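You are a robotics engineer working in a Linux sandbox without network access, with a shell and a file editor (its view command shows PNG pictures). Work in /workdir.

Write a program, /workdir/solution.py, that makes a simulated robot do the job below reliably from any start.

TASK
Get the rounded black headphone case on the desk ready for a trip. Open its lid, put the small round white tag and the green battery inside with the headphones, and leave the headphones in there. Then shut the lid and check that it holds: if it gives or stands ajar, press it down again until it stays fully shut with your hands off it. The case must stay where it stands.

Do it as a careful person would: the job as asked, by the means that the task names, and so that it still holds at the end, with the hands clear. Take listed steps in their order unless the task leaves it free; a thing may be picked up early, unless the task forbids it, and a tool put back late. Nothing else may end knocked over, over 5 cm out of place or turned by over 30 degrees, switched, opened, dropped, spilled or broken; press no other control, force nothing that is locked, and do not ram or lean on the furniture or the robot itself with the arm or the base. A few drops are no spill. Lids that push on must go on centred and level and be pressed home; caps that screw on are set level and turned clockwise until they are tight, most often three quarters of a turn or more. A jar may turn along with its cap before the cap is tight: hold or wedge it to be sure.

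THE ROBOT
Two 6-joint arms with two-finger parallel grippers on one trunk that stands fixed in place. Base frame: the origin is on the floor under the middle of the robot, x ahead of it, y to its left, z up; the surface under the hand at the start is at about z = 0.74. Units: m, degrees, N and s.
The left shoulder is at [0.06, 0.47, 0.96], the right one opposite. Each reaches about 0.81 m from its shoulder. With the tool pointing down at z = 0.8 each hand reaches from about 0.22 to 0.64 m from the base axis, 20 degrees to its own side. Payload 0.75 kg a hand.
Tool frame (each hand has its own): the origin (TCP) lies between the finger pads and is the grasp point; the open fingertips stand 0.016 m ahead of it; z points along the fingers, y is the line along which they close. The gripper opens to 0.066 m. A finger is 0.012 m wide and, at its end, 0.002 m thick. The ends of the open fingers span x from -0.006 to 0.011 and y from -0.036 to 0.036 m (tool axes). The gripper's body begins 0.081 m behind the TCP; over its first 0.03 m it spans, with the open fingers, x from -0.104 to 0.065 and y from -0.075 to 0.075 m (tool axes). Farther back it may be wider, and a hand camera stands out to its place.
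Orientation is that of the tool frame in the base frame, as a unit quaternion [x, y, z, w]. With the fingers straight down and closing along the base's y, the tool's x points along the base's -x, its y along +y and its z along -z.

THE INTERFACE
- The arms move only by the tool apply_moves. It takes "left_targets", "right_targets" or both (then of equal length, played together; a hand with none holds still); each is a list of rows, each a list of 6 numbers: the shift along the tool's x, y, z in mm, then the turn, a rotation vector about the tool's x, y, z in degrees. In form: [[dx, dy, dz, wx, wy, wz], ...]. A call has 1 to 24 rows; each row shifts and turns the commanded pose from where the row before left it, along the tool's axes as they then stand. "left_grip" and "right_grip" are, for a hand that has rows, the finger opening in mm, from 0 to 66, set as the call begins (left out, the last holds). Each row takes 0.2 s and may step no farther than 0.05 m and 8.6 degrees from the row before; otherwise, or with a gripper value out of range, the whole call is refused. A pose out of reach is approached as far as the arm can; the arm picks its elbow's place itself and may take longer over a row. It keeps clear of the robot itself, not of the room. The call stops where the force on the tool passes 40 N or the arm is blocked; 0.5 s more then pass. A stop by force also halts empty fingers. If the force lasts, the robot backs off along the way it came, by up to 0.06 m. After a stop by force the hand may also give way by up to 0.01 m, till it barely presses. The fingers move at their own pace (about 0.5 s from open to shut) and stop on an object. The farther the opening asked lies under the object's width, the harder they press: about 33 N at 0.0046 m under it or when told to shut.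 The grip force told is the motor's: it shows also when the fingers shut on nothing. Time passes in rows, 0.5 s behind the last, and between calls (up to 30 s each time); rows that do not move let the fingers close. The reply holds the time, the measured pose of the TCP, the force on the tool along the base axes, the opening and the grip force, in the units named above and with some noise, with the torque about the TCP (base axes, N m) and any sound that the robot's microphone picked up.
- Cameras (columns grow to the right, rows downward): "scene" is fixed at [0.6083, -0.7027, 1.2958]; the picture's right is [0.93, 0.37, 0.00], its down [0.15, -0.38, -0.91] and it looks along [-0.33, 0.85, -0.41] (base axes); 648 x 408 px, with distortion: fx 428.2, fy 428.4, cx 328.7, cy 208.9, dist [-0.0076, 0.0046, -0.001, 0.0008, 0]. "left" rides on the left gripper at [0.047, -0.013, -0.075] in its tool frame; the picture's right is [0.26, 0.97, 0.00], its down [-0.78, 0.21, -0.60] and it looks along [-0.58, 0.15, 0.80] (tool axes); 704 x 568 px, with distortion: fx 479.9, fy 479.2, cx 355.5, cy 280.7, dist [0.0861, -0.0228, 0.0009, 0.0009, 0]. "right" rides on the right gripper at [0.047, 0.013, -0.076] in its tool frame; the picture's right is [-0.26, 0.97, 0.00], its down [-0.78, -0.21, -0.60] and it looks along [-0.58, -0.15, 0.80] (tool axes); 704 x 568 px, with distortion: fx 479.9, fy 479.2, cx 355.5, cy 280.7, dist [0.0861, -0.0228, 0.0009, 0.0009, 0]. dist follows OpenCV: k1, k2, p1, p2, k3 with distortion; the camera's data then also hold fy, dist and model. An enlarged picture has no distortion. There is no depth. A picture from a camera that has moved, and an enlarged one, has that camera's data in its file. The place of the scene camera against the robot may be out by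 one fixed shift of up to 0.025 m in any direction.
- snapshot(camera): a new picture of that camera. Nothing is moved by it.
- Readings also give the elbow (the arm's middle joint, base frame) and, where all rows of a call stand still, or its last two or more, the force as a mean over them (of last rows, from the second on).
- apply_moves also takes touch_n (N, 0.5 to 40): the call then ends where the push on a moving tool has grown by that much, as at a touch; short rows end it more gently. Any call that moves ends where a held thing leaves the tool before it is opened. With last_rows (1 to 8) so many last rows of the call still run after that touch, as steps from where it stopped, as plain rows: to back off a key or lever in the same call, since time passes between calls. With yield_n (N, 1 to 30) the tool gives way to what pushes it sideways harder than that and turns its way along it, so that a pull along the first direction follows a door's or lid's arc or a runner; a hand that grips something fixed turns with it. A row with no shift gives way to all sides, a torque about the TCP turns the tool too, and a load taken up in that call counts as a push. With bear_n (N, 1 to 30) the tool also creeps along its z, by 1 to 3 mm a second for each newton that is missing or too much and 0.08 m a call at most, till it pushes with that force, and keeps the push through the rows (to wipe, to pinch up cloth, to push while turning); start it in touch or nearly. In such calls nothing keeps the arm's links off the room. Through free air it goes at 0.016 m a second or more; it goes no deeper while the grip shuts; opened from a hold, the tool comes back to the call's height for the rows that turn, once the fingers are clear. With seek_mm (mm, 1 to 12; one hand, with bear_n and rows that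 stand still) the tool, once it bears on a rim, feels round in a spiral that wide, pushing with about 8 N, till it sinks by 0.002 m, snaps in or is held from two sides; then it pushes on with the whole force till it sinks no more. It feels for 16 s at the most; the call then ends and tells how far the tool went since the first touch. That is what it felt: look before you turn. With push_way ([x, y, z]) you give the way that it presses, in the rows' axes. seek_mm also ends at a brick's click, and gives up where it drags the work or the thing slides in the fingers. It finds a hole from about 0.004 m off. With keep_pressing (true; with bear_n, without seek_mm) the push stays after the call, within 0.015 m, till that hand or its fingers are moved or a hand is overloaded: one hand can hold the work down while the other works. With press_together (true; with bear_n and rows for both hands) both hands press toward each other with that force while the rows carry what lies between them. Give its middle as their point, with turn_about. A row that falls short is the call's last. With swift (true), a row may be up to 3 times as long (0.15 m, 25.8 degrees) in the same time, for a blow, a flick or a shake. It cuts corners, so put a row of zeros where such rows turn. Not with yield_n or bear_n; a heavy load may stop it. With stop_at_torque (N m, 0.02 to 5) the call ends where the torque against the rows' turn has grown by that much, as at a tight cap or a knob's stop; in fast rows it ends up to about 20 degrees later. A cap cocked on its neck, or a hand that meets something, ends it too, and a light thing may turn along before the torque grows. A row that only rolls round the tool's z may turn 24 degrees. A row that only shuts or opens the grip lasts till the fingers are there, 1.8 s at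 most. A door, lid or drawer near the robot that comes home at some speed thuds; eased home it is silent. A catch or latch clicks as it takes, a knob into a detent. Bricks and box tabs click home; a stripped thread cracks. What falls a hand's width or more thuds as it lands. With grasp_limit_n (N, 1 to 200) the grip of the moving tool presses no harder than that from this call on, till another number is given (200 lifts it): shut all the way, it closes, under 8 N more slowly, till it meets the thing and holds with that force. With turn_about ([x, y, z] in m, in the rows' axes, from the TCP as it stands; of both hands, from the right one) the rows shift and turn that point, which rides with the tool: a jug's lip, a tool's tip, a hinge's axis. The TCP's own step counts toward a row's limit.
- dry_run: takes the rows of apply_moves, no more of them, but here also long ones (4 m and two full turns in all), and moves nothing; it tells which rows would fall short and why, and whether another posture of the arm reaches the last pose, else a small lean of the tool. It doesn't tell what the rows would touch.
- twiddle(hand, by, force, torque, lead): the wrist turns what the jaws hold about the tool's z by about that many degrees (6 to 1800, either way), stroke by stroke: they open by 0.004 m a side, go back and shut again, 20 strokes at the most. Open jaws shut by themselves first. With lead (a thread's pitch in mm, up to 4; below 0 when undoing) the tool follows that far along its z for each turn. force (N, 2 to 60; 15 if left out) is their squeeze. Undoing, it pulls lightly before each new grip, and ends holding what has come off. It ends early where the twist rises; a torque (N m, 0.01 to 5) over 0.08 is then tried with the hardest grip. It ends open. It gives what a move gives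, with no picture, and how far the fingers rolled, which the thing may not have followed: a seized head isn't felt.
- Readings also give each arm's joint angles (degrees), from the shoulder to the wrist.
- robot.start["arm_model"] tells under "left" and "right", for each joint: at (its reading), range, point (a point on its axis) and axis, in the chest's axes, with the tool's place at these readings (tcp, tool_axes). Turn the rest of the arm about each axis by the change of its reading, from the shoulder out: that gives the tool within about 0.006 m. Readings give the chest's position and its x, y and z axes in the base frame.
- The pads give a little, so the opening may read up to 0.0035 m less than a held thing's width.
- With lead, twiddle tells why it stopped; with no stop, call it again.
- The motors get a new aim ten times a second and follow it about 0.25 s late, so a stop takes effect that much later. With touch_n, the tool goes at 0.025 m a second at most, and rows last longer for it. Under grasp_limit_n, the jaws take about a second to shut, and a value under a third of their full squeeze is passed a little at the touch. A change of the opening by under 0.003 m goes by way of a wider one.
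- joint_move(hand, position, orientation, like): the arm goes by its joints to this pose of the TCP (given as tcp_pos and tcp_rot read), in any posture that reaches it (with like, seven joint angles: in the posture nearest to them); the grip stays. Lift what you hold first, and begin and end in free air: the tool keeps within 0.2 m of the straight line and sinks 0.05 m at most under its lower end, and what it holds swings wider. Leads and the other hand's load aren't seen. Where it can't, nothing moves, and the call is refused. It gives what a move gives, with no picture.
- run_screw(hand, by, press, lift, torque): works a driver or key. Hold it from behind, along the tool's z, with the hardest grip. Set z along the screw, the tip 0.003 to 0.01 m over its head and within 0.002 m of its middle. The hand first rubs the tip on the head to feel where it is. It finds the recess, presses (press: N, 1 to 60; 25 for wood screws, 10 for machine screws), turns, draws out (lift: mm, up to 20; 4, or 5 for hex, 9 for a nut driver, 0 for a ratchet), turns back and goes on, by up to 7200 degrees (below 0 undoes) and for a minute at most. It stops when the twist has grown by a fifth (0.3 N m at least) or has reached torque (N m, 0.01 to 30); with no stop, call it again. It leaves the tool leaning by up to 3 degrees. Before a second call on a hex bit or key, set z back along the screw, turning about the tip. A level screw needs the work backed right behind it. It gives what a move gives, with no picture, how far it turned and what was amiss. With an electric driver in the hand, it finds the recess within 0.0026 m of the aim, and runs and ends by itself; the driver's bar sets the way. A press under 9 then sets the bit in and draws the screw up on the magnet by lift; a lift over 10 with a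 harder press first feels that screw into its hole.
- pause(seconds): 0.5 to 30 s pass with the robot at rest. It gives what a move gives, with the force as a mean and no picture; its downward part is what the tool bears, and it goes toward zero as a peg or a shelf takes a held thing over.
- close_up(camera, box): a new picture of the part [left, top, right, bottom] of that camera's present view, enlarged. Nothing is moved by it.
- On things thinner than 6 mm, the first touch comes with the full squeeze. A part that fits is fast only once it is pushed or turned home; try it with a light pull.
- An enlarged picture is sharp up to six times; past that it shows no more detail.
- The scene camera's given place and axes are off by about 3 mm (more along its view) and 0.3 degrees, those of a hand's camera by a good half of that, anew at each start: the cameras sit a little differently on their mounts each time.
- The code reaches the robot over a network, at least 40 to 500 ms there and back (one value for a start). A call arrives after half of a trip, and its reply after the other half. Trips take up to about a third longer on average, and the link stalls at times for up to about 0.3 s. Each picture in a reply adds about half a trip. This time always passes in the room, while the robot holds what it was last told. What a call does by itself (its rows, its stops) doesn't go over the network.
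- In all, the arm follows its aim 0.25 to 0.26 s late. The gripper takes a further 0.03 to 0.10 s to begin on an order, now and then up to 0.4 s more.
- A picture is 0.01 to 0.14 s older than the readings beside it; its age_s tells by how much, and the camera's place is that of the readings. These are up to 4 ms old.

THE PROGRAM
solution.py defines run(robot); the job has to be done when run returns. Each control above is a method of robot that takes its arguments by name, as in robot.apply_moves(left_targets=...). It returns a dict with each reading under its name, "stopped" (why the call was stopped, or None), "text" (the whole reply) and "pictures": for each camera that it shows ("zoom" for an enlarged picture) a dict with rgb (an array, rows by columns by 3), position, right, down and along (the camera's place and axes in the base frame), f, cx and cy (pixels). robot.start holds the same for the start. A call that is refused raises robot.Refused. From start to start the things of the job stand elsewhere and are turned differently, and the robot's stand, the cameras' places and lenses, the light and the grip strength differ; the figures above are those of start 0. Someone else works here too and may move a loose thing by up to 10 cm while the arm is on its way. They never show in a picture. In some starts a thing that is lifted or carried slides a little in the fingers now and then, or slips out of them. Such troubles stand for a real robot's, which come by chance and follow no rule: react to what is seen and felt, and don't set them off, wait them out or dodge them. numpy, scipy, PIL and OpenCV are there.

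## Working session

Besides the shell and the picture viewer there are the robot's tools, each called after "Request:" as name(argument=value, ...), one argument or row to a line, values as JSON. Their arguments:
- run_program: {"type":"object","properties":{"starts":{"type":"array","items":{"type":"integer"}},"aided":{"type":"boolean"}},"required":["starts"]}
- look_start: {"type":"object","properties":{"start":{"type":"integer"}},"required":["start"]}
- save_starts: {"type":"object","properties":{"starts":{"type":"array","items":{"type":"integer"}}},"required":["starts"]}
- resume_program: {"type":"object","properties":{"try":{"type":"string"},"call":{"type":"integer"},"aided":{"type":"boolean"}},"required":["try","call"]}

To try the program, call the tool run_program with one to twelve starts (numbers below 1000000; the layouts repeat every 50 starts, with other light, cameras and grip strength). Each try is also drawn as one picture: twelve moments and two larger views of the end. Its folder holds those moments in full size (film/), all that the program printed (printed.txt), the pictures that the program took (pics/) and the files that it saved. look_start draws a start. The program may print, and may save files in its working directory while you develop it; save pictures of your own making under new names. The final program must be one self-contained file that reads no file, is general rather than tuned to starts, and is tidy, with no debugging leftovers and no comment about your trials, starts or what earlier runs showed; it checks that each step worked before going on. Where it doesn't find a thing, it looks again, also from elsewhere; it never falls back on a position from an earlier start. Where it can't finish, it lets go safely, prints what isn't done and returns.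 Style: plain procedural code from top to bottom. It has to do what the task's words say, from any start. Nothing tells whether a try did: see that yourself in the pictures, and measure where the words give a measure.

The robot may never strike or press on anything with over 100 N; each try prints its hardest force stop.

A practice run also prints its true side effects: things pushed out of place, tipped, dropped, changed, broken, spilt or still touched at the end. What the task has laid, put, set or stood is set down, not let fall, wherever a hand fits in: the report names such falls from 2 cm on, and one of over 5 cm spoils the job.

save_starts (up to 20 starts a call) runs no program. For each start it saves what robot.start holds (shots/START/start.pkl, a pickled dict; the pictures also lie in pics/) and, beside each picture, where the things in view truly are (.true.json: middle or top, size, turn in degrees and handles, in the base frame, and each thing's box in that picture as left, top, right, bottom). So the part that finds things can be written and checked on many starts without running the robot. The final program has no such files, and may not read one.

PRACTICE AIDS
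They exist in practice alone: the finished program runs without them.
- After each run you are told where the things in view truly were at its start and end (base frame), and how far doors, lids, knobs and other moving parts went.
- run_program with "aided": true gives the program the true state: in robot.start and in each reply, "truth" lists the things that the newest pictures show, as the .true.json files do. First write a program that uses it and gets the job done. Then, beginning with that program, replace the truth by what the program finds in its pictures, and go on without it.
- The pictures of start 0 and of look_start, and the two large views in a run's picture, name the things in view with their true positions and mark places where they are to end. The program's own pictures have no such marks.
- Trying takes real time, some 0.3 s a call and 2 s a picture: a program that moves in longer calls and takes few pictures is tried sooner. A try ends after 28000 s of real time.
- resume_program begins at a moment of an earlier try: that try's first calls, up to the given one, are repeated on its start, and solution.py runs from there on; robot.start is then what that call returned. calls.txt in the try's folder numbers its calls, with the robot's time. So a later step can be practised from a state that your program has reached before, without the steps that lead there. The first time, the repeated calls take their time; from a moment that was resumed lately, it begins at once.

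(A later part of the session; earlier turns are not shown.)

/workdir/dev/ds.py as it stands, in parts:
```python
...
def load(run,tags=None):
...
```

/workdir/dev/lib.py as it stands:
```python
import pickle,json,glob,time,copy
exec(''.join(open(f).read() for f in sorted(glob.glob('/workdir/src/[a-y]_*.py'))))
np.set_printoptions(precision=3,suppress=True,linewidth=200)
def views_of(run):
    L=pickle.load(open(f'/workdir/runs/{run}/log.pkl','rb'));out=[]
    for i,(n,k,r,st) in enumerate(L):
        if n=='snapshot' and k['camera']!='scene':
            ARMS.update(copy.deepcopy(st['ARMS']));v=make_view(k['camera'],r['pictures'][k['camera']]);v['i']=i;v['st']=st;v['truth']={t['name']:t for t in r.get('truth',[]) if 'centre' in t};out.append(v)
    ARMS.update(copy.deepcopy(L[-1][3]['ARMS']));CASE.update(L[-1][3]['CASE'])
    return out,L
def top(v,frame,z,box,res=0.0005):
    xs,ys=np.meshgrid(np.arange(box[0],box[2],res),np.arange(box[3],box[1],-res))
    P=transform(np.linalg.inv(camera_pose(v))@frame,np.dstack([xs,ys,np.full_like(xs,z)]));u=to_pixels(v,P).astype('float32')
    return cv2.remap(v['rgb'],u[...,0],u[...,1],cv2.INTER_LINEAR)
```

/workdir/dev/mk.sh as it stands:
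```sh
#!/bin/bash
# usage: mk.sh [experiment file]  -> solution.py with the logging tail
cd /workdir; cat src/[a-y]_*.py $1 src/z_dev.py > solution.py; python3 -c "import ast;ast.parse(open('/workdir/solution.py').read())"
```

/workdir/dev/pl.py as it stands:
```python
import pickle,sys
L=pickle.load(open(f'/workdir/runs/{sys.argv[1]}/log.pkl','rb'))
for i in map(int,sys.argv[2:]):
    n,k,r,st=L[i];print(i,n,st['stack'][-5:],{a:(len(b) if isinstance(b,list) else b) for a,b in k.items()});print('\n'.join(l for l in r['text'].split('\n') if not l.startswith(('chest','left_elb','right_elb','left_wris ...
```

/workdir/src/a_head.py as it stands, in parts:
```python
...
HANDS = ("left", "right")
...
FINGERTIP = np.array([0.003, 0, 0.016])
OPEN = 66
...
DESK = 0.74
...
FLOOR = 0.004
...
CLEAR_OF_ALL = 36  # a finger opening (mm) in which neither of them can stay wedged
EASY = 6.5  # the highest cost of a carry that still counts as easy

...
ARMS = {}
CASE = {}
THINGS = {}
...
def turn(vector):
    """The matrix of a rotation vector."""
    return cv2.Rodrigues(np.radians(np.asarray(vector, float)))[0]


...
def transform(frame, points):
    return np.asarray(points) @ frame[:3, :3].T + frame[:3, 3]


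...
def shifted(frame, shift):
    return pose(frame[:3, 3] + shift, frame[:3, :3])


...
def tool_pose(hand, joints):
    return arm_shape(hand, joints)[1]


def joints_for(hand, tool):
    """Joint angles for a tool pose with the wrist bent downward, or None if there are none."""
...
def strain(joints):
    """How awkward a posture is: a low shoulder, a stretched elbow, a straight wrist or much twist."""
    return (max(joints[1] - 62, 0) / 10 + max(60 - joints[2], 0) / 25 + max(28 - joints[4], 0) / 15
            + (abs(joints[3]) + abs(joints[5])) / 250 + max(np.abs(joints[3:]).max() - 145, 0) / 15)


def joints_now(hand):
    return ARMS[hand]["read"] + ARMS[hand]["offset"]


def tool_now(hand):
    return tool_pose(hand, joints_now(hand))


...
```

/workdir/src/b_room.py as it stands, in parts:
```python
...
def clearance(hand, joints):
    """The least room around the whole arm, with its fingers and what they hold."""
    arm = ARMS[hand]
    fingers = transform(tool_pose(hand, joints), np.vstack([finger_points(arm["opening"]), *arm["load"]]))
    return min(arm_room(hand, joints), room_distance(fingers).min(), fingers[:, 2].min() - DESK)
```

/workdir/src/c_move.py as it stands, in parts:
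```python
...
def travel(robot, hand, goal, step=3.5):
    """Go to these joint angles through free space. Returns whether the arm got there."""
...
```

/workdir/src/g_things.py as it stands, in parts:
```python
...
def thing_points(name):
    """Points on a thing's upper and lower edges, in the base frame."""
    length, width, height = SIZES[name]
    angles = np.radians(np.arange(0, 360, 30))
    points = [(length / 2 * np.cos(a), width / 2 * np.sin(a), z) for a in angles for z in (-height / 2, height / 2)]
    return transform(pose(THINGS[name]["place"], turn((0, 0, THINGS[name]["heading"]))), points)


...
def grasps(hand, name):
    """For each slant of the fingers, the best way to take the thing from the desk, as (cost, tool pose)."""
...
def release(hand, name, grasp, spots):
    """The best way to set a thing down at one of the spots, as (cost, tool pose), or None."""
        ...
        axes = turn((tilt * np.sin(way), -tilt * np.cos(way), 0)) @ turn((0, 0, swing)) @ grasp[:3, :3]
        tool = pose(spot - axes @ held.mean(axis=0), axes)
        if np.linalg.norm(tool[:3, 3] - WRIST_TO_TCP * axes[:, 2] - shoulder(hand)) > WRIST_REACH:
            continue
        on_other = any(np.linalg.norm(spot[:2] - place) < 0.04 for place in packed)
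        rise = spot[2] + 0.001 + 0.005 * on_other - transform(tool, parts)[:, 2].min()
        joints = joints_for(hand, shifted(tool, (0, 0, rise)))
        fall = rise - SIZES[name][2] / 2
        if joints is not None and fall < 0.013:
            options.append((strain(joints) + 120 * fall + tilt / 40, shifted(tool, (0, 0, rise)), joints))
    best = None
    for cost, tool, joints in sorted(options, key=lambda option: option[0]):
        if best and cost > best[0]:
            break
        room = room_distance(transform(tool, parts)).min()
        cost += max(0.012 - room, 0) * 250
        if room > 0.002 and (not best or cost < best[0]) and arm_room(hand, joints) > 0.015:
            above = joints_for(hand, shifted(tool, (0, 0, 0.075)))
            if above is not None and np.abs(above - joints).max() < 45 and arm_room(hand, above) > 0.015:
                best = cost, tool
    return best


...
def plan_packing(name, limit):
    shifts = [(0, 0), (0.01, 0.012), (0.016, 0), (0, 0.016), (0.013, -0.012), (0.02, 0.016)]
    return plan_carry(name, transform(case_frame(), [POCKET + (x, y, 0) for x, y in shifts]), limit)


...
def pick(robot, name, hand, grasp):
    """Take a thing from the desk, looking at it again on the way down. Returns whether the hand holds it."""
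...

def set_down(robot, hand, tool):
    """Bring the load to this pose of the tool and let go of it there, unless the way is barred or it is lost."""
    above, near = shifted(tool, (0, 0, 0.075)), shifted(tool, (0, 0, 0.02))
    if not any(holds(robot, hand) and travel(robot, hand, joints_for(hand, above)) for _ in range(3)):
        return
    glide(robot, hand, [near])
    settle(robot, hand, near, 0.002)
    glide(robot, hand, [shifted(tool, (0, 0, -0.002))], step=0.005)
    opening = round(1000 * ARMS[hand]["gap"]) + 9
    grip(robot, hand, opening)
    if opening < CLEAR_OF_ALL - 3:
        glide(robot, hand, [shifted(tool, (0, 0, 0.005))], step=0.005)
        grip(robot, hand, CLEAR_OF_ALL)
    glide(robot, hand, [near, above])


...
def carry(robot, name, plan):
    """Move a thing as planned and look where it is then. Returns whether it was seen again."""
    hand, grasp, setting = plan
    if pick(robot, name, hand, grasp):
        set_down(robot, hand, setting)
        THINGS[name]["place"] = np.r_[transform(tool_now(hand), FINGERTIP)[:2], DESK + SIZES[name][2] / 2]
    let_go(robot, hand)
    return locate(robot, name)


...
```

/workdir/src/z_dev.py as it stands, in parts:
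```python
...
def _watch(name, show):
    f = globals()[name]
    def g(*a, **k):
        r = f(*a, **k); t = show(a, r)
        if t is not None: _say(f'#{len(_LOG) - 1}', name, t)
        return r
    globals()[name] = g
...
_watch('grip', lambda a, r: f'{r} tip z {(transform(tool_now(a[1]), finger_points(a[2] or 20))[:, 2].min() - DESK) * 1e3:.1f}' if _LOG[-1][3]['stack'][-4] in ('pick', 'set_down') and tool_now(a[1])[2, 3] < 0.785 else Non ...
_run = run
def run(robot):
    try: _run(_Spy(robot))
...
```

```bash
cd /workdir; cat dev/t12.py; python3 dev/t12.py 021_start5 140 200 2>&1 | cut -c1-220 | head -90
```

```text
exec(open('lib.py').read())
import sys
L=pickle.load(open(f'/workdir/runs/{sys.argv[1]}/log.pkl','rb'));last={}
for i,(n,k,r,st) in enumerate(L):
    for t in r.get('truth',[]):
        if t['name'] in('plastic token','rechargeable battery') and 'centre' in t:
            v=(t['centre'],t.get('tilt'))
            if last.get(t['name'])!=v:print(i,round(r['time_s']),t['name'][:7],*v);last[t['name']]=v
a,b=map(int,sys.argv[2:4])
for i in range(a,b):
    n,k,r,st=L[i]
    if n!='apply_moves':continue
    h='left' if 'left_targets' in k else 'right';A=st['ARMS'][h];T=tool_pose(h,A['read']+A['offset'])
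    print(i,st['stack'][-4:-1],len(k[h+'_targets']),k.get(h+'_grip'),r[h+'_finger_gap'],((transform(T,FINGERTIP)-[*st['CASE']['place'][:2],DESK])*1e3).round().astype(int),np.round(r[h+'_force']).astype(int))
Traceback (most recent call last):
  File "/workdir/dev/t12.py", line 1, in <module>
    exec(open('lib.py').read())
         ~~~~^^^^^^^^^^
FileNotFoundError: [Errno 2] No such file or directory: 'lib.py'
```

View /workdir/runs/021_start5/film.png

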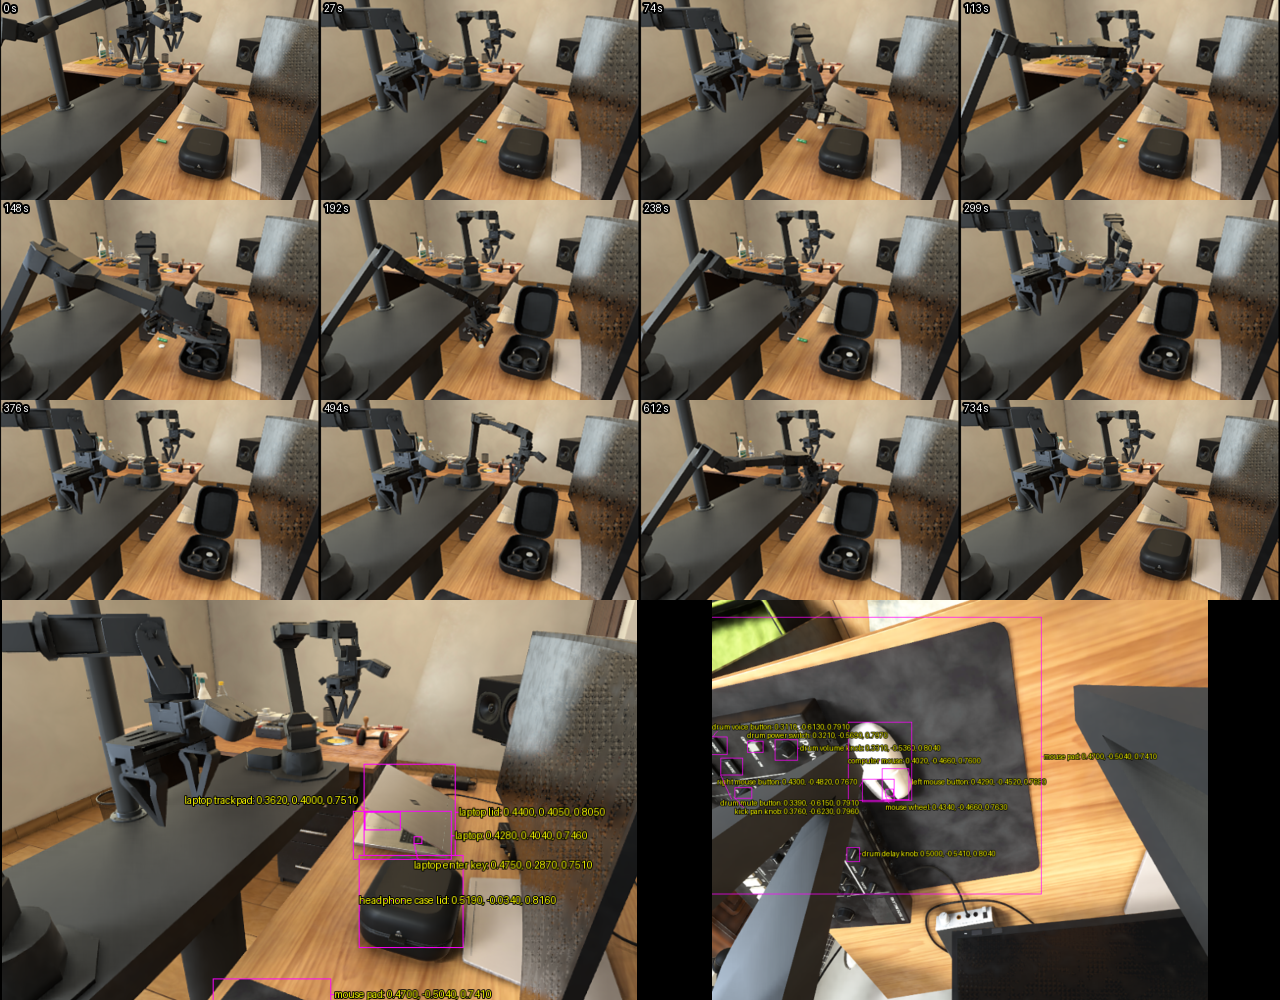

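```bash
cd /workdir/dev; python3 t12.py 021_start5 146 166 2>&1 | cut -c1-220 | head -70; cat vw.py; python3 pl.py 021_start5 153 154
```

```text
0 0 plastic [0.35, 0.175, 0.742] 0
0 0 recharg [0.31, 0.024, 0.747] 0
45 79 plastic [0.35, 0.175, 0.743] 0
46 81 plastic [0.35, 0.177, 0.8] 1
47 82 plastic [0.35, 0.177, 0.801] 1
48 83 plastic [0.35, 0.176, 0.801] 0
49 86 plastic [0.326, -0.008, 0.816] 0
50 88 plastic [0.325, -0.009, 0.761] 0
51 89 plastic [0.325, -0.009, 0.742] 0
53 92 plastic [0.323, -0.007, 0.742] 0
53 92 recharg [0.31, 0.032, 0.747] 64
112 201 plastic [0.321, -0.004, 0.743] 2
113 203 plastic [0.32, -0.009, 0.793] 2
114 204 plastic [0.321, -0.009, 0.794] 2
116 208 plastic [0.523, 0.004, 0.82] 20
117 210 plastic [0.523, 0.003, 0.767] 20
118 210 plastic [0.525, 0.001, 0.764] 20
119 211 plastic [0.526, -0.001, 0.764] 20
120 212 plastic [0.528, 0.0, 0.767] 20
121 213 plastic [0.525, 0.003, 0.768] 20
122 214 plastic [0.524, 0.003, 0.767] 20
123 216 plastic [0.526, 0.005, 0.751] 20
124 217 plastic [0.527, 0.006, 0.746] 0
125 219 plastic [0.527, 0.005, 0.746] 0
149 250 recharg [0.31, 0.036, 0.747] 66
150 252 recharg [0.314, 0.031, 0.796] 67
151 253 recharg [0.314, 0.031, 0.797] 67
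152 254 recharg [0.314, 0.032, 0.798] 67
153 258 recharg [0.295, 0.063, 0.747] 27
154 259 recharg [0.204, 0.083, 0.053] 79
387 667 plastic [0.528, 0.002, 0.746] 0
396 688 plastic [0.529, 0.003, 0.746] 0
403 703 plastic [0.53, 0.003, 0.747] 0
404 704 plastic [0.531, 0.003, 0.749] 3
408 711 plastic [0.531, 0.005, 0.746] 0
147 ['pick', 'glide', 'drive'] 4 None 0.0324 [-199   62   15] [-13 -24  10]
148 ['g', 'pick', 'ease_off'] 1 None 0.0326 [-196   65    3] [-5 -8  6]
149 ['pick', 'g', 'grip'] 3 0 0.0126 [-196   65    3] [ -5 -12   4]
150 ['pick', 'glide', 'drive'] 7 None 0.0126 [-196   65    2] [-1 -2 -9]
151 ['g', 'pick', 'holds'] 2 None 0.0126 [-193   60   51] [-1  2 -9]
152 ['set_down', '<genexpr>', 'holds'] 2 None 0.0126 [-193   60   52] [ 0  3 -8]
153 ['g', 'travel', 'drive'] 17 None 0.0001 [-193   61   53] [ 2  1 -1]
154 ['set_down', '<genexpr>', 'holds'] 2 None 0.0001 [-72  52  85] [2 1 0]
155 ['set_down', '<genexpr>', 'holds'] 2 None 0.0001 [-72  51  85] [2 0 0]
156 ['carry', 'let_go', 'holds'] 2 None 0.0001 [-72  51  85] [1 0 0]
157 ['let_go', 'g', 'grip'] 3 66 0.0659 [-72  51  85] [3 4 0]
158 ['g', 'travel', 'drive'] 21 None 0.0659 [-72  51  85] [9 9 5]
159 ['g', 'travel', 'drive'] 23 None 0.0661 [-269  332  306] [-24  24  -8]
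160 ['locate', 'view_from', 'take_view'] 1 None 0.0661 [-137   47  213] [-24  24  -8]
162 ['g', 'travel', 'drive'] 23 None 0.0661 [-136   47  213] [ 9 -8  8]
163 ['g', 'travel', 'drive'] 20 None 0.0659 [-269 -293  308] [-18 -25  -7]
164 ['locate', 'view_from', 'take_view'] 1 None 0.0659 [-210   26  222] [-17 -24  -7]
exec(open('/workdir/dev/lib.py').read())
import sys
V,L=views_of(sys.argv[1]);idx=list(map(int,sys.argv[2:]));ims=[]
for v in V:
    if v['i'] in idx:
        im=v['rgb'].copy();cv2.putText(im,str(v['i']),(20,40),0,1,(255,255,0),2);ims.append(im)
c=3 if len(ims)!=4 else 2
while len(ims)%c:ims.append(0*im)
M=np.vstack([np.hstack(ims[i:i+c]) for i in range(0,len(ims),c)])
cv2.imwrite('/tmp/m.png',cv2.resize(M,None,fx=.7,fy=.7,interpolation=cv2.INTER_AREA)[...,::-1])
print([v['i'] for v in V])
153 apply_moves ['<genexpr>', 'g', 'travel', 'drive', 'send'] {'right_targets': 17}
time_s: 257.7
left_tcp_pos: [0.2485, 0.3033, 1.0625]
left_tcp_rot: [-0.006, 0.999, -0.028, -0.016]
left_force: [1.8, -0.2, 0.1]
left_finger_gap: 0.0661
left_gripper_force: 0.0
left_joint angles: [38.6, -20.7, 0.0, 110.7, 3.7, 89.5, 39.3]
right_tcp_pos: [0.4488, 0.0131, 0.8322]
right_tcp_rot: [-0.503, 0.852, 0.062, 0.129]
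right_force: [1.6, 0.8, -0.8]
right_finger_gap: 0.0001
right_gripper_force: 22.4
right_joint angles: [50.7, 51.9, 0.0, 52.4, 1.8, 59.3, -11.1]
right joints allow a turn about the tool's z of: [180.0, -160.0]
stopped in row 14 (right hand): the held thing left the tool; the commanded pose is now the measured one
154 apply_moves ['carry', 'set_down', '<genexpr>', 'holds', 'send'] {'right_targets': 2}
time_s: 258.6
left_tcp_pos: [0.2485, 0.3033, 1.0625]
left_tcp_rot: [-0.006, 0.999, -0.028, -0.016]
left_force: [1.0, -2.1, 0.6]
left_mean force: [1.14, -0.85, -0.08]
left_finger_gap: 0.0661
left_gripper_force: 0.2
left_joint angles: [38.6, -20.7, 0.0, 110.7, 3.7, 89.5, 39.3]
right_tcp_pos: [0.4486, 0.0126, 0.8321]
right_tcp_rot: [-0.503, 0.852, 0.059, 0.129]
right_force: [1.5, 1.1, -0.5]
right_mean force: [1.44, 0.38, -0.32]
right_finger_gap: 0.0001
right_gripper_force: 22.5
right_joint angles: [50.8, 51.9, 0.0, 52.4, 1.4, 59.5, -11.0]
right joints allow a turn about the tool's z of: [180.0, -160.0]
heard: thud
```

```bash
cd /workdir/dev; ls ../runs | tr '\n' ' '; for r in 021_start17 021_start0 021_start9 017_start0 018_start17; do echo == $r; python3 t12.py $r 0 0 2>&1 | awk '{printf "%s; ", $0}' | sed 's/plastic/T/g;s/recharg/B/g;s/0\.//g;s/,//g' | cut -c1-1500; echo; done
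```

```text
002_start1 004_start0 005_start0 006_start0 007_start0 008_start0 009_start0 010_start0 011_start0 012_start1 012_start2 012_start3 012_start4 012_start7 012_start8 013_start4 013_start7 013_start8 014_start8 015_start1 016_start3 016_start8 017_start0 018_start1 018_start14 018_start17 018_start3 018_start4 018_start8 019_start17 019_start19 019_start2 019_start27 019_start29 020_start12 020_start7 021_start0 021_start17 021_start5 021_start6 021_start7 021_start9 == 021_start17
0 0 T [44 124 742] 0; 0 0 B [358 -097 747] 0; 50 83 T [442 123 743] 0; 51 85 T [439 126 796] 1; 52 86 T [439 126 797] 1; 53 87 T [439 125 797] 1; 54 88 T [372 04 818] 0; 55 90 T [374 042 759] 0; 56 91 T [375 038 743] 1; 57 93 T [375 038 742] 0; 58 95 T [374 039 742] 0; 109 191 T [373 039 743] 0; 110 193 T [371 033 789] 2; 111 194 T [372 034 791] 2; 112 195 T [372 034 792] 2; 113 197 T [559 -059 82] 9; 114 199 T [557 -06 763] 9; 115 200 T [556 -06 762] 9; 116 201 T [558 -059 765] 9; 117 202 T [558 -06 747] 2; 118 204 T [559 -06 746] 0; 119 206 T [558 -061 746] 0; 137 230 B [36 -097 747] 4; 138 232 B [369 -1 803] 4; 139 233 B [37 -1 804] 4; 140 234 B [37 -099 805] 4; 141 238 B [552 -061 834] 10; 142 240 B [553 -063 776] 11; 143 241 T [559 -06 746] 0; 143 241 B [556 -061 758] 11; 144 242 B [557 -059 756] 11; 145 244 T [559 -061 746] 0; 145 244 B [556 -06 756] 11; 167 297 T [559 -062 746] 0; 167 297 B [556 -061 756] 11; 175 317 T [561 -061 746] 0; 175 317 B [558 -06 756] 11; 182 332 T [561 -061 748] 2; 182 332 B [559 -06 758] 13; 183 333 T [563 -061 746] 0; 183 333 B [56 -06 756] 11; 184 334 T [562 -06 746] 0; 184 334 B [56 -059 756] 11; 185 335 T [562 -059 746] 0; 186 336 B [56 -058 756] 11; 

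== 021_start0
0 0 T [272 057 742] 0; 0 0 B [323 -023 747] 0; 92 182 T [274 059 743] 3; 93 184 T [301 054 792] 2; 94 185 T [302 054 792] 2; 95 186 T [302 054 793] 2; 96 190 T [521 005 822] 11; 97 191 T [52 004 762] 11; 98 192 T [519 004 762] 11; 99 194 T [522 005 766] 11; 100 195 T [521 005 747] 4; 101 197 T [521 005 746] 0; 124 231 B [322 -022 748] 4; 125 233 B [32 -025 806] 4; 127 235 B [32 -024 807] 4; 128 239 B [51 -003 828] 14; 129 240 B [512 -005 771] 14; 130 242 T [521 005 747] 2; 130 242 B [513 -004 756] 8; 131 243 T [521 006 746] 0; 131 243 B [516 -004 756] 11; 153 298 B [516 -003 756] 11; 154 300 T [521 004 746] 0; 154 300 B [515 -005 756] 11; 162 321 T [523 005 746] 0; 162 321 B [517 -004 756] 11; 169 336 T [523 005 748] 1; 169 336 B [518 -004 757] 10; 170 337 T [524 005 749] 3; 170 337 B [518 -004 758] 9; 171 338 B [518 -004 759] 9; 172 339 B [519 -003 759] 9; 174 345 T [524 008 746] 0; 174 345 B [518 -002 756] 11; 

== 021_start9
0 0 T [337 -04 742] 0; 0 0 B [301 -136 747] 0; 85 166 T [337 -039 743] 0; 86 169 T [335 -044 795] 1; 88 171 T [335 -044 796] 1; 89 175 T [509 -064 819] 1; 90 177 T [51 -062 764] 1; 91 178 T [507 -063 757] 1; 92 179 T [51 -063 764] 1; 93 180 T [51 -061 766] 1; 94 181 T [51 -062 767] 1; 95 183 T [51 -064 747] 1; 96 184 T [509 -063 746] 0; 97 186 T [509 -064 746] 0; 129 238 B [303 -134 748] 4; 130 240 B [318 -138 804] 5; 131 241 B [319 -138 805] 5; 133 247 B [502 -066 831] 5; 134 248 B [504 -066 776] 5; 135 250 B [505 -064 782] 5; 136 251 B [504 -063 778] 5; 137 252 B [502 -066 773] 5; 138 253 B [504 -064 78] 5; 139 254 B [505 -063 781] 5; 140 256 T [509 -063 746] 0; 140 256 B [505 -065 756] 5; 141 257 T [509 -064 746] 0; 141 257 B [503 -063 756] 11; 142 258 T [506 -065 747] 0; 142 258 B [501 -064 756] 11; 143 260 T [506 -065 746] 0; 143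 260 B [5 -064 756] 11; 172 335 T [507 -064 746] 0; 172 335 B [501 -064 756] 11; 173 337 T [507 -065 746] 0; 178 350 T [507 -065 747] 0; 179 351 T [508 -065 749] 2; 179 351 B [502 -064 759] 13; 182 357 T [509 -063 746] 0; 182 357 B [503 -062 756] 11; 

== 017_start0
0 0 T [272 057 742] 0; 0 0 B [323 -023 747] 0; 96 188 T [272 058 743] 0; 97 190 T [27 055 796] 1; 98 191 T [271 055 797] 1; 100 195 T [525 0 824] 29; 101 197 T [526 0 771] 29; 102 198 T [527 -002 768] 29; 103 199 T [529 -001 772] 30; 104 201 T [527 001 753] 30; 105 202 T [529 003 746] 0; 130 237 B [323 -019 747] 5; 131 239 B [312 -026 747] 14; 159 275 B [313 -025 747] 12; 160 277 B [296 -039 799] 12; 161 278 B [296 -039 8] 12; 162 279 B [296 -04 8] 12; 163 283 B [51 -002 829] 14; 164 285 B [51 -003 776] 14; 165 286 B [508 -005 772] 14; 166 287 B [507 -006 769] 14; 167 288 B [51 0 78] 16; 168 289 B [508 -004 773] 16; 169 291 B [511 -001 782] 17; 170 292 B [51 -002 756] 15; 171 294 T [528 004 747] 0; 171 294 B [509 -001 755] 19; 172 296 T [529 004 746] 0; 172 296 B [507 001 755] 46; 185 328 B [493 018 751] 146; 191 346 T [529 003 746] 0; 191 346 B [494 017 751] 146; 200 368 T [53 004 746] 0; 200 368 B [495 018 751] 146; 

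== 018_start17
0 0 T [44 124 742] 0; 0 0 B [358 -097 747] 0; 
```

```bash
cd /workdir/dev; cat lib.py; cat > t14.py <<'E'
exec(open('lib.py').read())
import sys,glob
for d in sorted(sum([glob.glob(f'/workdir/runs/{n}_start*') for n in sys.argv[1:]],[])):
    L=pickle.load(open(d+'/log.pkl','rb'))
    for nm in('plastic token','rechargeable battery'):
        out=[]
        for i,(n,k,r,st) in enumerate(L):
            if n!='apply_moves':continue
            h='left' if 'left_targets' in k else 'right';A=st['ARMS'][h]
            if not(A['opening']==0 and any(s in st['stack'] for s in('pick','set_down'))):continue
            t=[t for t in r.get('truth',[]) if t['name']==nm and 'centre' in t]
            if not t:continue
            q=np.delete(np.array(r[h+'_joint angles']),2)+A['offset'];T=tool_pose(h,q)
            p=(transform(np.linalg.inv(T),t[0]['centre'])-FINGERTIP)*1e3
            if np.linalg.norm(p)<25 and (nm[0]=='p')==(r[h+'_finger_gap']>.02):out.append(f"{p[0]:.0f},{p[2]:.0f}")
        print(d[14:],nm[0],' '.join(out))
E
python3 t14.py 017 018 019 021
```

```text
import pickle,json,glob,time,copy
exec(''.join(open(f).read() for f in sorted(glob.glob('/workdir/src/[a-y]_*.py'))))
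np.set_printoptions(precision=3,suppress=True,linewidth=200)
def views_of(run):
    L=pickle.load(open(f'/workdir/runs/{run}/log.pkl','rb'));out=[]
    for i,(n,k,r,st) in enumerate(L):
        if n=='snapshot' and k['camera']!='scene':
            ARMS.update(copy.deepcopy(st['ARMS']));v=make_view(k['camera'],r['pictures'][k['camera']]);v['i']=i;v['st']=st;v['truth']={t['name']:t for t in r.get('truth',[]) if 'centre' in t};out.append(v)
    ARMS.update(copy.deepcopy(L[-1][3]['ARMS']));CASE.update(L[-1][3]['CASE'])
    return out,L
def top(v,frame,z,box,res=0.0005):
    xs,ys=np.meshgrid(np.arange(box[0],box[2],res),np.arange(box[3],box[1],-res))
    P=transform(np.linalg.inv(camera_pose(v))@frame,np.dstack([xs,ys,np.full_like(xs,z)]));u=to_pixels(v,P).astype('float32')
    return cv2.remap(v['rgb'],u[...,0],u[...,1],cv2.INTER_LINEAR)
017_start0 p -3,-1 -3,-2 -4,-2 -4,-1 5,-3 6,-2 4,-3 4,-3 4,-2
017_start0 r 5,-5 7,-6 6,-5 5,-6 6,-6 8,-7 8,-7 8,-6 8,-6 9,-5 9,-5 8,-5 8,-6
018_start1 p 3,-2 4,-2 4,-2 3,-3 5,-2 6,-1 4,-2 5,-2 -1,-2 -2,-3 -3,-3 -3,-3 2,-1 1,-2 2,-1
018_start1 r -2,-6 -2,-7 -2,-7 -1,-7 1,-5 1,-5 1,-4 1,-4 2,-4 2,-4 1,-5 2,-5
018_start14 p 4,-2 4,-2 4,-2 4,-2 4,-3 3,-3 4,-3 4,-4 5,-3 4,-3 4,-4 5,-3 4,-4 5,-2 6,-3 5,-3 4,-1 4,-2 4,-2 4,-2 4,-1 4,-2
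018_start14 r 2,-6 0,-6 0,-6 0,-6 1,-6 1,-6 1,-7
018_start17 p 
018_start17 r 
018_start3 p -3,-1 -3,0 -3,-0 -2,-1 -3,-0 -1,-1 0,-1 0,-1 4,-3 4,-2 5,-1 5,-2 5,-2 5,-1 5,-1 5,-1 5,-1 6,-2
018_start3 r -9,-8 -9,-7 -8,-7 -8,-7 -2,-6 -2,-6 -3,-6 -2,-6 -3,-6
018_start4 p 4,-4 4,-3 4,-3 4,-4 -2,-4 -0,-5 -1,-5 -1,-4 -0,-5 -1,-5 -1,-5 -1,-5
018_start4 r 10,-5 11,-6 11,-5 11,-5 4,-5 4,-5 3,-5 2,-8 2,-8 2,-8 2,-8 -2,-7 -1,-6 -1,-6
018_start8 p 8,-3 8,-4 9,-3 8,-3 8,-3 8,-4 9,-3 8,-4 9,-4 9,-2
018_start8 r 16,-9 15,-8 16,-8 16,-8 18,8 19,6 20,3 21,-3
019_start17 p 6,-1 7,-0 6,-1 5,-1 6,-1 7,-0 7,0 7,-0 8,-0 1,2 0,2 1,2 1,3 2,2 2,2 3,3 2,1
019_start17 r 11,-5 15,-6 14,-7 14,-6 14,-7 4,-3 5,-3 5,-3
019_start19 p -3,-3 -4,-3 -4,-2 -4,-2 -6,-3 -6,-3 -6,-3 -6,-4 0,-2 0,-2 0,-2 1,-1 1,-1 0,-2 0,-2 0,-2 -1,-2 -1,-2 0,-1
019_start19 r 14,-8 13,-9 13,-9 13,-9 11,-8 12,-9 12,-8
019_start2 p -4,-0 -4,-0 -3,-0 -3,-0 -0,-0 0,0 0,1 0,1 0,1 -0,1 0,1 -0,1
019_start2 r 7,-6 7,-7 6,-7 6,-7 10,-4 9,-5 9,-4
019_start27 p 4,-1 4,-1 4,-1 4,-1 7,0 8,0 8,1 8,0 8,0 8,0 7,-0
019_start27 r 16,-12 17,-11 16,-12 18,-12 11,-9 11,-9 12,-8
019_start29 p 7,-4 6,-3 7,-3 7,-3 5,-5 4,-5 4,-6
019_start29 r 9,-6 9,-6 9,-7 9,-7 10,-8 10,-8 10,-8
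021_start0 p 9,-4 8,-5 9,-5 9,-5 10,-5 11,-2 11,-2 12,-2 12,-3
021_start0 r 5,-7 4,-8 5,-6 4,-7 7,2 8,2 8,2
021_start17 p -0,1 -1,1 -0,1 -1,1 -0,1 -0,5 -0,5 2,0 2,1 2,2 2,2 1,1 1,2 1,1 1,2 2,1
021_start17 r 10,-5 10,-5 10,-6 9,-6 7,-5 8,-4 7,-5
021_start5 p -10,-3 -10,-2 -10,-3 -11,-2 -14,-0 -14,-1 -13,-2 15,-4 16,-4 16,-4 16,-3 18,-7 19,-8 18,-7 18,-8 18,-7 17,-8 18,-8 17,-8
021_start5 r 15,-8 14,-7 14,-7 14,-8
021_start6 p 3,-1 3,-1 3,-1 4,-1 -1,2 -1,1 -0,2 -1,1
021_start6 r 2,-6 2,-6 3,-5 2,-5 -1,0 -1,1 -2,1
021_start7 p -2,-0 -2,-1 -2,-0 -1,-0 -1,-1 -1,-0 -1,-0 -1,1 -2,-0 -0,-0 -1,-0 -1,-1
021_start7 r -0,-5 -0,-5 -0,-5 0,-5 -2,-4 -2,-5 -2,-5
021_start9 p -0,-0 -1,-1 -0,0 -1,-1 5,-3 6,-3 6,-2 5,-2 5,-3 6,-2 6,-4
021_start9 r 9,-8 10,-8 10,-8 10,-7 5,-7 4,-8 5,-7 5,-7 5,-7 4,-7 4,-8 4,-7
```

```bash
cd /workdir/dev; for r in 019_start17; do echo == $r; python3 t12.py $r 0 0 2>&1 | awk '{printf "%s; ", $0}' | sed 's/plastic/T/g;s/recharg/B/g;s/0\.//g;s/,//g' | cut -c1-2500; echo; done; grep -n "left the" ../runs/01[789]*/trace.txt; python3 -c "import mujoco" ; ls ../runs/021_start5 ../runs/021_start5/film; sed -n 150,156p ../runs/021_start5/calls.txt | cut -c1-200
```

```text
== 019_start17
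0 0 T [44 124 742] 0; 0 0 B [358 -097 747] 0; 34 63 T [463 05 742] 0; 61 97 T [461 048 743] 1; 62 99 T [429 081 791] 1; 65 102 T [372 006 817] 1; 66 104 T [369 006 761] 1; 67 105 T [37 007 758] 1; 68 106 T [372 006 759] 1; 69 108 T [373 004 743] 0; 70 110 T [373 004 742] 0; 132 224 T [373 006 743] 1; 133 226 T [356 -024 791] 1; 134 227 T [355 -025 791] 1; 136 231 T [555 -055 817] 9; 137 232 T [555 -056 763] 10; 138 233 T [557 -056 766] 10; 139 235 T [557 -055 747] 1; 140 236 T [557 -055 746] 0; 141 238 T [557 -056 746] 0; 159 263 B [358 -096 747] 6; 160 265 B [324 -092 749] 33; 161 265 B [321 -097 747] 79; 179 292 B [321 -097 747] 78; 180 294 B [347 -114 804] 78; 182 296 B [347 -114 805] 78; 183 300 B [554 -057 832] 78; 184 302 B [553 -057 777] 78; 185 303 T [558 -055 747] 1; 185 303 B [554 -056 758] 78; 186 306 T [554 -055 746] 0; 186 306 B [558 -05 756] 146; 187 308 T [554 -056 815] 0; 187 308 B [557 -052 825] 146; 188 309 T [554 -056 816] 0; 189 310 T [554 -056 746] 0; 189 310 B [557 -052 756] 146; 207 360 T [554 -057 746] 0; 215 380 T [556 -056 746] 0; 215 380 B [559 -051 756] 146; 216 382 T [556 -055 746] 0; 

../runs/019_start17/trace.txt:35:  [call 161 carry g pick stopped in row 2 (right hand): the held thing left the tool; the commanded pose is now the measured one ]
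../runs/021_start5:
calls.txt
film
film.png
log.pkl
pics
printed.txt
solution.py
trace.txt

../runs/021_start5/film:
00_0s.png
01_27s.png
02_74s.png
03_113s.png
04_148s.png
05_192s.png
06_238s.png
07_299s.png
08_376s.png
09_494s.png
10_612s.png
11_734s.png
150 252.3 s apply_moves
151 253.3 s apply_moves
152 254.3 s apply_moves
153 257.7 s apply_moves
154 258.6 s apply_moves
155 259.6 s apply_moves
156 260.6 s apply_moves
```

```bash
cd /workdir/dev; cat t5.py; nproc; ls; cat x5.py | head -40
```

```text
exec(open('lib.py').read())
import sys
rows=pickle.load(open('layouts.pkl','rb'))
for hand in HANDS: ARMS[hand]={"opening":OPEN,"load":[]}
def desc(n,p,spots=None):
    if p is None:return 'None'
    h,g,r=p;t=lambda T:round(np.degrees(np.arccos(-T[2,2])))
    c=[c for c,T in grasps(h,n) if np.allclose(T,g)][0]
    held=transform(np.linalg.inv(g),thing_points(n));m=transform(r,held).mean(axis=0)
    m[2]=DESK+(FLOOR if abs(m[0]-CASE['place'][0])<.1 else 0)
    return f'{h[0]} {t(g)}>{t(r)} {c:.1f}+{release(h,n,g,[m])[0]:.1f}'
for s,c,t,b,yaw in rows[int(sys.argv[1])::2]:
    CASE.update(place=np.r_[c,0],lid=0);THINGS.clear()
    THINGS.update(tag=dict(place=np.r_[t,.7425],heading=0,inside=False),battery=dict(place=np.r_[b,.747],heading=yaw+90,inside=False))
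    t0=time.time();o=[]
    for n in SIZES:
        for k in range(2):
            if packable(n):break
            p=plan_passing(n);o.append('PASS '+n+' '+desc(n,p))
            if p:
                M=p[2]@np.linalg.inv(p[1]);T=THINGS[n];d=M[:3,:3]@turn((0,0,T['heading']))[:,0]
                T.update(place=np.r_[transform(M,T['place'])[:2],T['place'][2]],heading=np.degrees(np.arctan2(d[1],d[0])))
    CASE['lid']=115
    for n in SIZES:
        p=plan_packing(n,99);o.append(desc(n,p))
        THINGS[n].update(inside=True,place=np.r_[c+[.01,.03],.745])
    print(s,*o,round(time.time()-t0),sep=' | ',flush=True)
2
ba.pkl
base.py
ds.py
e1.py
e2.py
e3.py
e4.py
e5.py
e6.py
e7.py
e8.py
err.py
f1.py
f2.py
f3.py
f4.py
f5.py
f6.py
f7.py
fake.py
fing.py
fk.py
kin.py
layouts.pkl
lib.py
mk.sh
mont.py
pl.py
pr.sh
t1.py
t10.py
t11.py
t12.py
t13.py
t14.py
t2.py
t3.py
t4.py
t5.py
t6.py
t7.py
t8.py
t9.py
tr.sh
vis.py
vw.py
x1.py
x2.py
x3.py
x4.py
x5.py

def run(robot):
    begin(robot); find_case(robot); calibrate(robot)
    f = look_at_case
    def g(robot, hand, angles, may_tilt=False):
        r = f(robot, hand, angles, may_tilt)
        if may_tilt: tr(robot, f'est {None if r is None else r[3].round(1)}')
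        return r
    globals()['look_at_case'] = g
    lid_gives(robot); tr(robot, 'after')
    measure_case(robot, HANDS, [0])
    lift_lid(robot)
    for a in (8, 5, 3.5, 2.5, 1.5):
        glide(robot, 'right', [pinch_pose(a)], step=0.006); settle(robot, 'right', pinch_pose(a)); g(robot, 'left', [0], True)
    release_tab(robot); tr(robot, 'end')
```

```bash
cd /workdir; cp -r src src_v021; python3 - <<'E'
p='src/g_things.py';s=open(p).read()
s=s.replace('''        if joints is not None and fall < 0.013:
            options.append((strain(joints) + 120 * fall + tilt / 40, shifted(tool, (0, 0, rise)), joints))
''','''        rolling = 0 if name == "tag" else 5 * np.sin(np.radians(THINGS[name]["heading"] + swing)) ** 2
        if joints is not None and fall < 0.013:
            options.append((strain(joints) + 120 * fall + tilt / 40 + rolling, shifted(tool, (0, 0, rise)), joints))
''')
open(p,'w').write(s)
E
cd dev; cat > t15.py <<'E'
exec(open('lib.py').read())
import sys
rows=pickle.load(open('layouts.pkl','rb'))
for hand in HANDS: ARMS[hand]={"opening":OPEN,"load":[]}
def desc(n,p,spots=None):
    if p is None:return 'None'
    h,g,r=p;t=lambda T:round(np.degrees(np.arccos(-T[2,2])))
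    c=[c for c,T in grasps(h,n) if np.allclose(T,g)][0]
    held=transform(np.linalg.inv(g),thing_points(n));m=transform(r,held).mean(axis=0);z=m[2]-DESK-FLOOR-.007
    m[2]=DESK+(FLOOR if abs(m[0]-CASE['place'][0])<.1 else 0)
    M=r@np.linalg.inv(g);d=M[:3,:3]@turn((0,0,THINGS[n]['heading']))[:,0]
    return f'{h[0]} {t(g)}>{t(r)} {c:.1f}+{release(h,n,g,[m])[0]:.1f} head {(np.degrees(np.arctan2(d[1],d[0]))+90)%180-90:.0f} z {z*1e3:.0f}'
for s,c,t,b,yaw in rows[int(sys.argv[1])::2]:
    CASE.update(place=np.r_[c,0],lid=115);THINGS.clear()
    THINGS.update(tag=dict(place=np.r_[c+[.003,.027],.7425],heading=0,inside=True),battery=dict(place=np.r_[b,.747],heading=yaw+90,inside=False))
    t0=time.time()
    print(s,c,desc('battery',plan_packing('battery',9)),round(time.time()-t0),flush=True)
E
(python3 t15.py 0 > /tmp/a0 & python3 t15.py 1 > /tmp/a1; wait); cat /tmp/a0 /tmp/a1 | sort -n
```

```text
0 [ 0.51 -0.03] r 12>30 0.3+3.4 head 6 z 12 7
1 [ 0.51 -0.03] r 12>22 0.5+3.4 head 26 z 10 7
2 [ 0.56 -0.03] r 12>30 0.2+5.6 head -2 z 12 7
3 [0.51 0.02] l 24>24 1.4+2.2 head -2 z 6 6
4 [0.56 0.02] None 4
5 [ 0.51 -0.03] r 12>22 0.5+3.4 head 26 z 10 8
6 [ 0.56 -0.03] r 12>30 0.2+5.3 head 3 z 12 9
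7 [ 0.51 -0.08] r 12>12 0.4+1.8 head 16 z 6 4
8 [ 0.56 -0.08] r 12>22 0.5+3.3 head 29 z 10 4
9 [ 0.51 -0.08] r 12>12 0.4+1.7 head 10 z 6 7
10 [ 0.51 -0.03] r 24>24 1.0+3.0 head 34 z 6 7
11 [0.51 0.02] r 12>31 0.5+5.5 head 13 z 13 6
12 [ 0.56 -0.03] r 26>35 1.9+3.8 head -0 z 9 8
13 [ 0.51 -0.08] r 12>12 1.2+1.7 head 14 z 6 3
14 [0.51 0.02] l 0>10 0.2+2.4 head -3 z 9 4
15 [0.51 0.02] l 12>20 0.5+1.7 head 0 z 9 6
16 [ 0.51 -0.03] r 12>30 0.3+3.4 head 2 z 12 8
17 [ 0.56 -0.08] r 12>22 0.3+3.3 head 22 z 10 6
18 [0.51 0.02] r 12>31 0.4+5.4 head 14 z 13 5
19 [ 0.56 -0.03] r 24>42 1.2+4.5 head 7 z 13 6
20 [ 0.51 -0.08] r 12>12 0.4+1.7 head 14 z 6 9
21 [ 0.51 -0.03] r 24>24 1.0+3.2 head 23 z 6 8
22 [ 0.51 -0.03] r 12>22 0.6+3.4 head 26 z 10 7
23 [ 0.51 -0.03] r 12>22 0.4+3.4 head 26 z 10 4
24 [ 0.51 -0.03] r 12>30 0.3+3.4 head 0 z 12 5
25 [ 0.56 -0.08] r 12>22 0.4+3.3 head 29 z 10 4
26 [ 0.51 -0.03] r 12>29 0.2+3.6 head -2 z 12 4
27 [ 0.51 -0.08] r 12>12 0.4+2.1 head 6 z 6 2
28 [ 0.51 -0.03] r 12>22 0.5+3.4 head 28 z 10 7
29 [0.56 0.02] l 12>21 0.4+3.2 head 1 z 9 5
```

```bash
cd /workdir; cp src_v021/g_things.py src/g_things.py; python3 - <<'E'
p='src/g_things.py';s=open(p).read()
s=s.replace('''def set_down(robot, hand, tool):
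    """Bring the load to this pose of the tool and let go of it there, unless the way is barred or it is lost."""
    above, near = shifted(tool, (0, 0, 0.075)), shifted(tool, (0, 0, 0.02))
''','''def take_across(robot, hand, tool):
    """Take the battery to above this pose with one end toward the desk's edge, as it cannot roll off that way."""
    for joints in (joints_now(hand), joints_for(hand, shifted(tool, ABOVE))):
        postures = [np.r_[joints[:5], roll] for roll in range(-160, 161, 10)]
        end_on = max((posture for posture in postures if clearance(hand, posture) > 0.02), default=None,
                     key=lambda posture: tool[1, 1] * tool_pose(hand, posture)[1, 1])
        if not travel(robot, hand, end_on):
            return


def set_down(robot, hand, tool):
    """Bring the load to this pose of the tool and let go of it there, unless the way is barred or it is lost."""
    above, near = shifted(tool, ABOVE), shifted(tool, (0, 0, 0.02))
''')
s=s.replace("above = joints_for(hand, shifted(tool, (0, 0, 0.075)))","above = joints_for(hand, shifted(tool, ABOVE))")
s=s.replace('''    if pick(robot, name, hand, grasp):
        set_down(robot, hand, setting)
''','''    if pick(robot, name, hand, grasp):
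        if name == "battery":
            take_across(robot, hand, setting)
        set_down(robot, hand, setting)
''')
open(p,'w').write(s)
p='src/a_head.py';s=open(p).read()
s=s.replace('''EASY = 6.5''','''ABOVE = np.array([0, 0, 0.075])  # from where a thing is set down to where it arrives
EASY = 6.5''')
open(p,'w').write(s)
p='src/z_dev.py';s=open(p).read()
s=s.replace("_run = run\n","_watch('take_across', lambda a, r: f'closing x {tool_now(a[1])[0, 1]:.2f} q6 {joints_now(a[1])[5]:.0f}')\n_run = run\n")
open(p,'w').write(s)
E
dev/mk.sh
```

```text
(no output)
```

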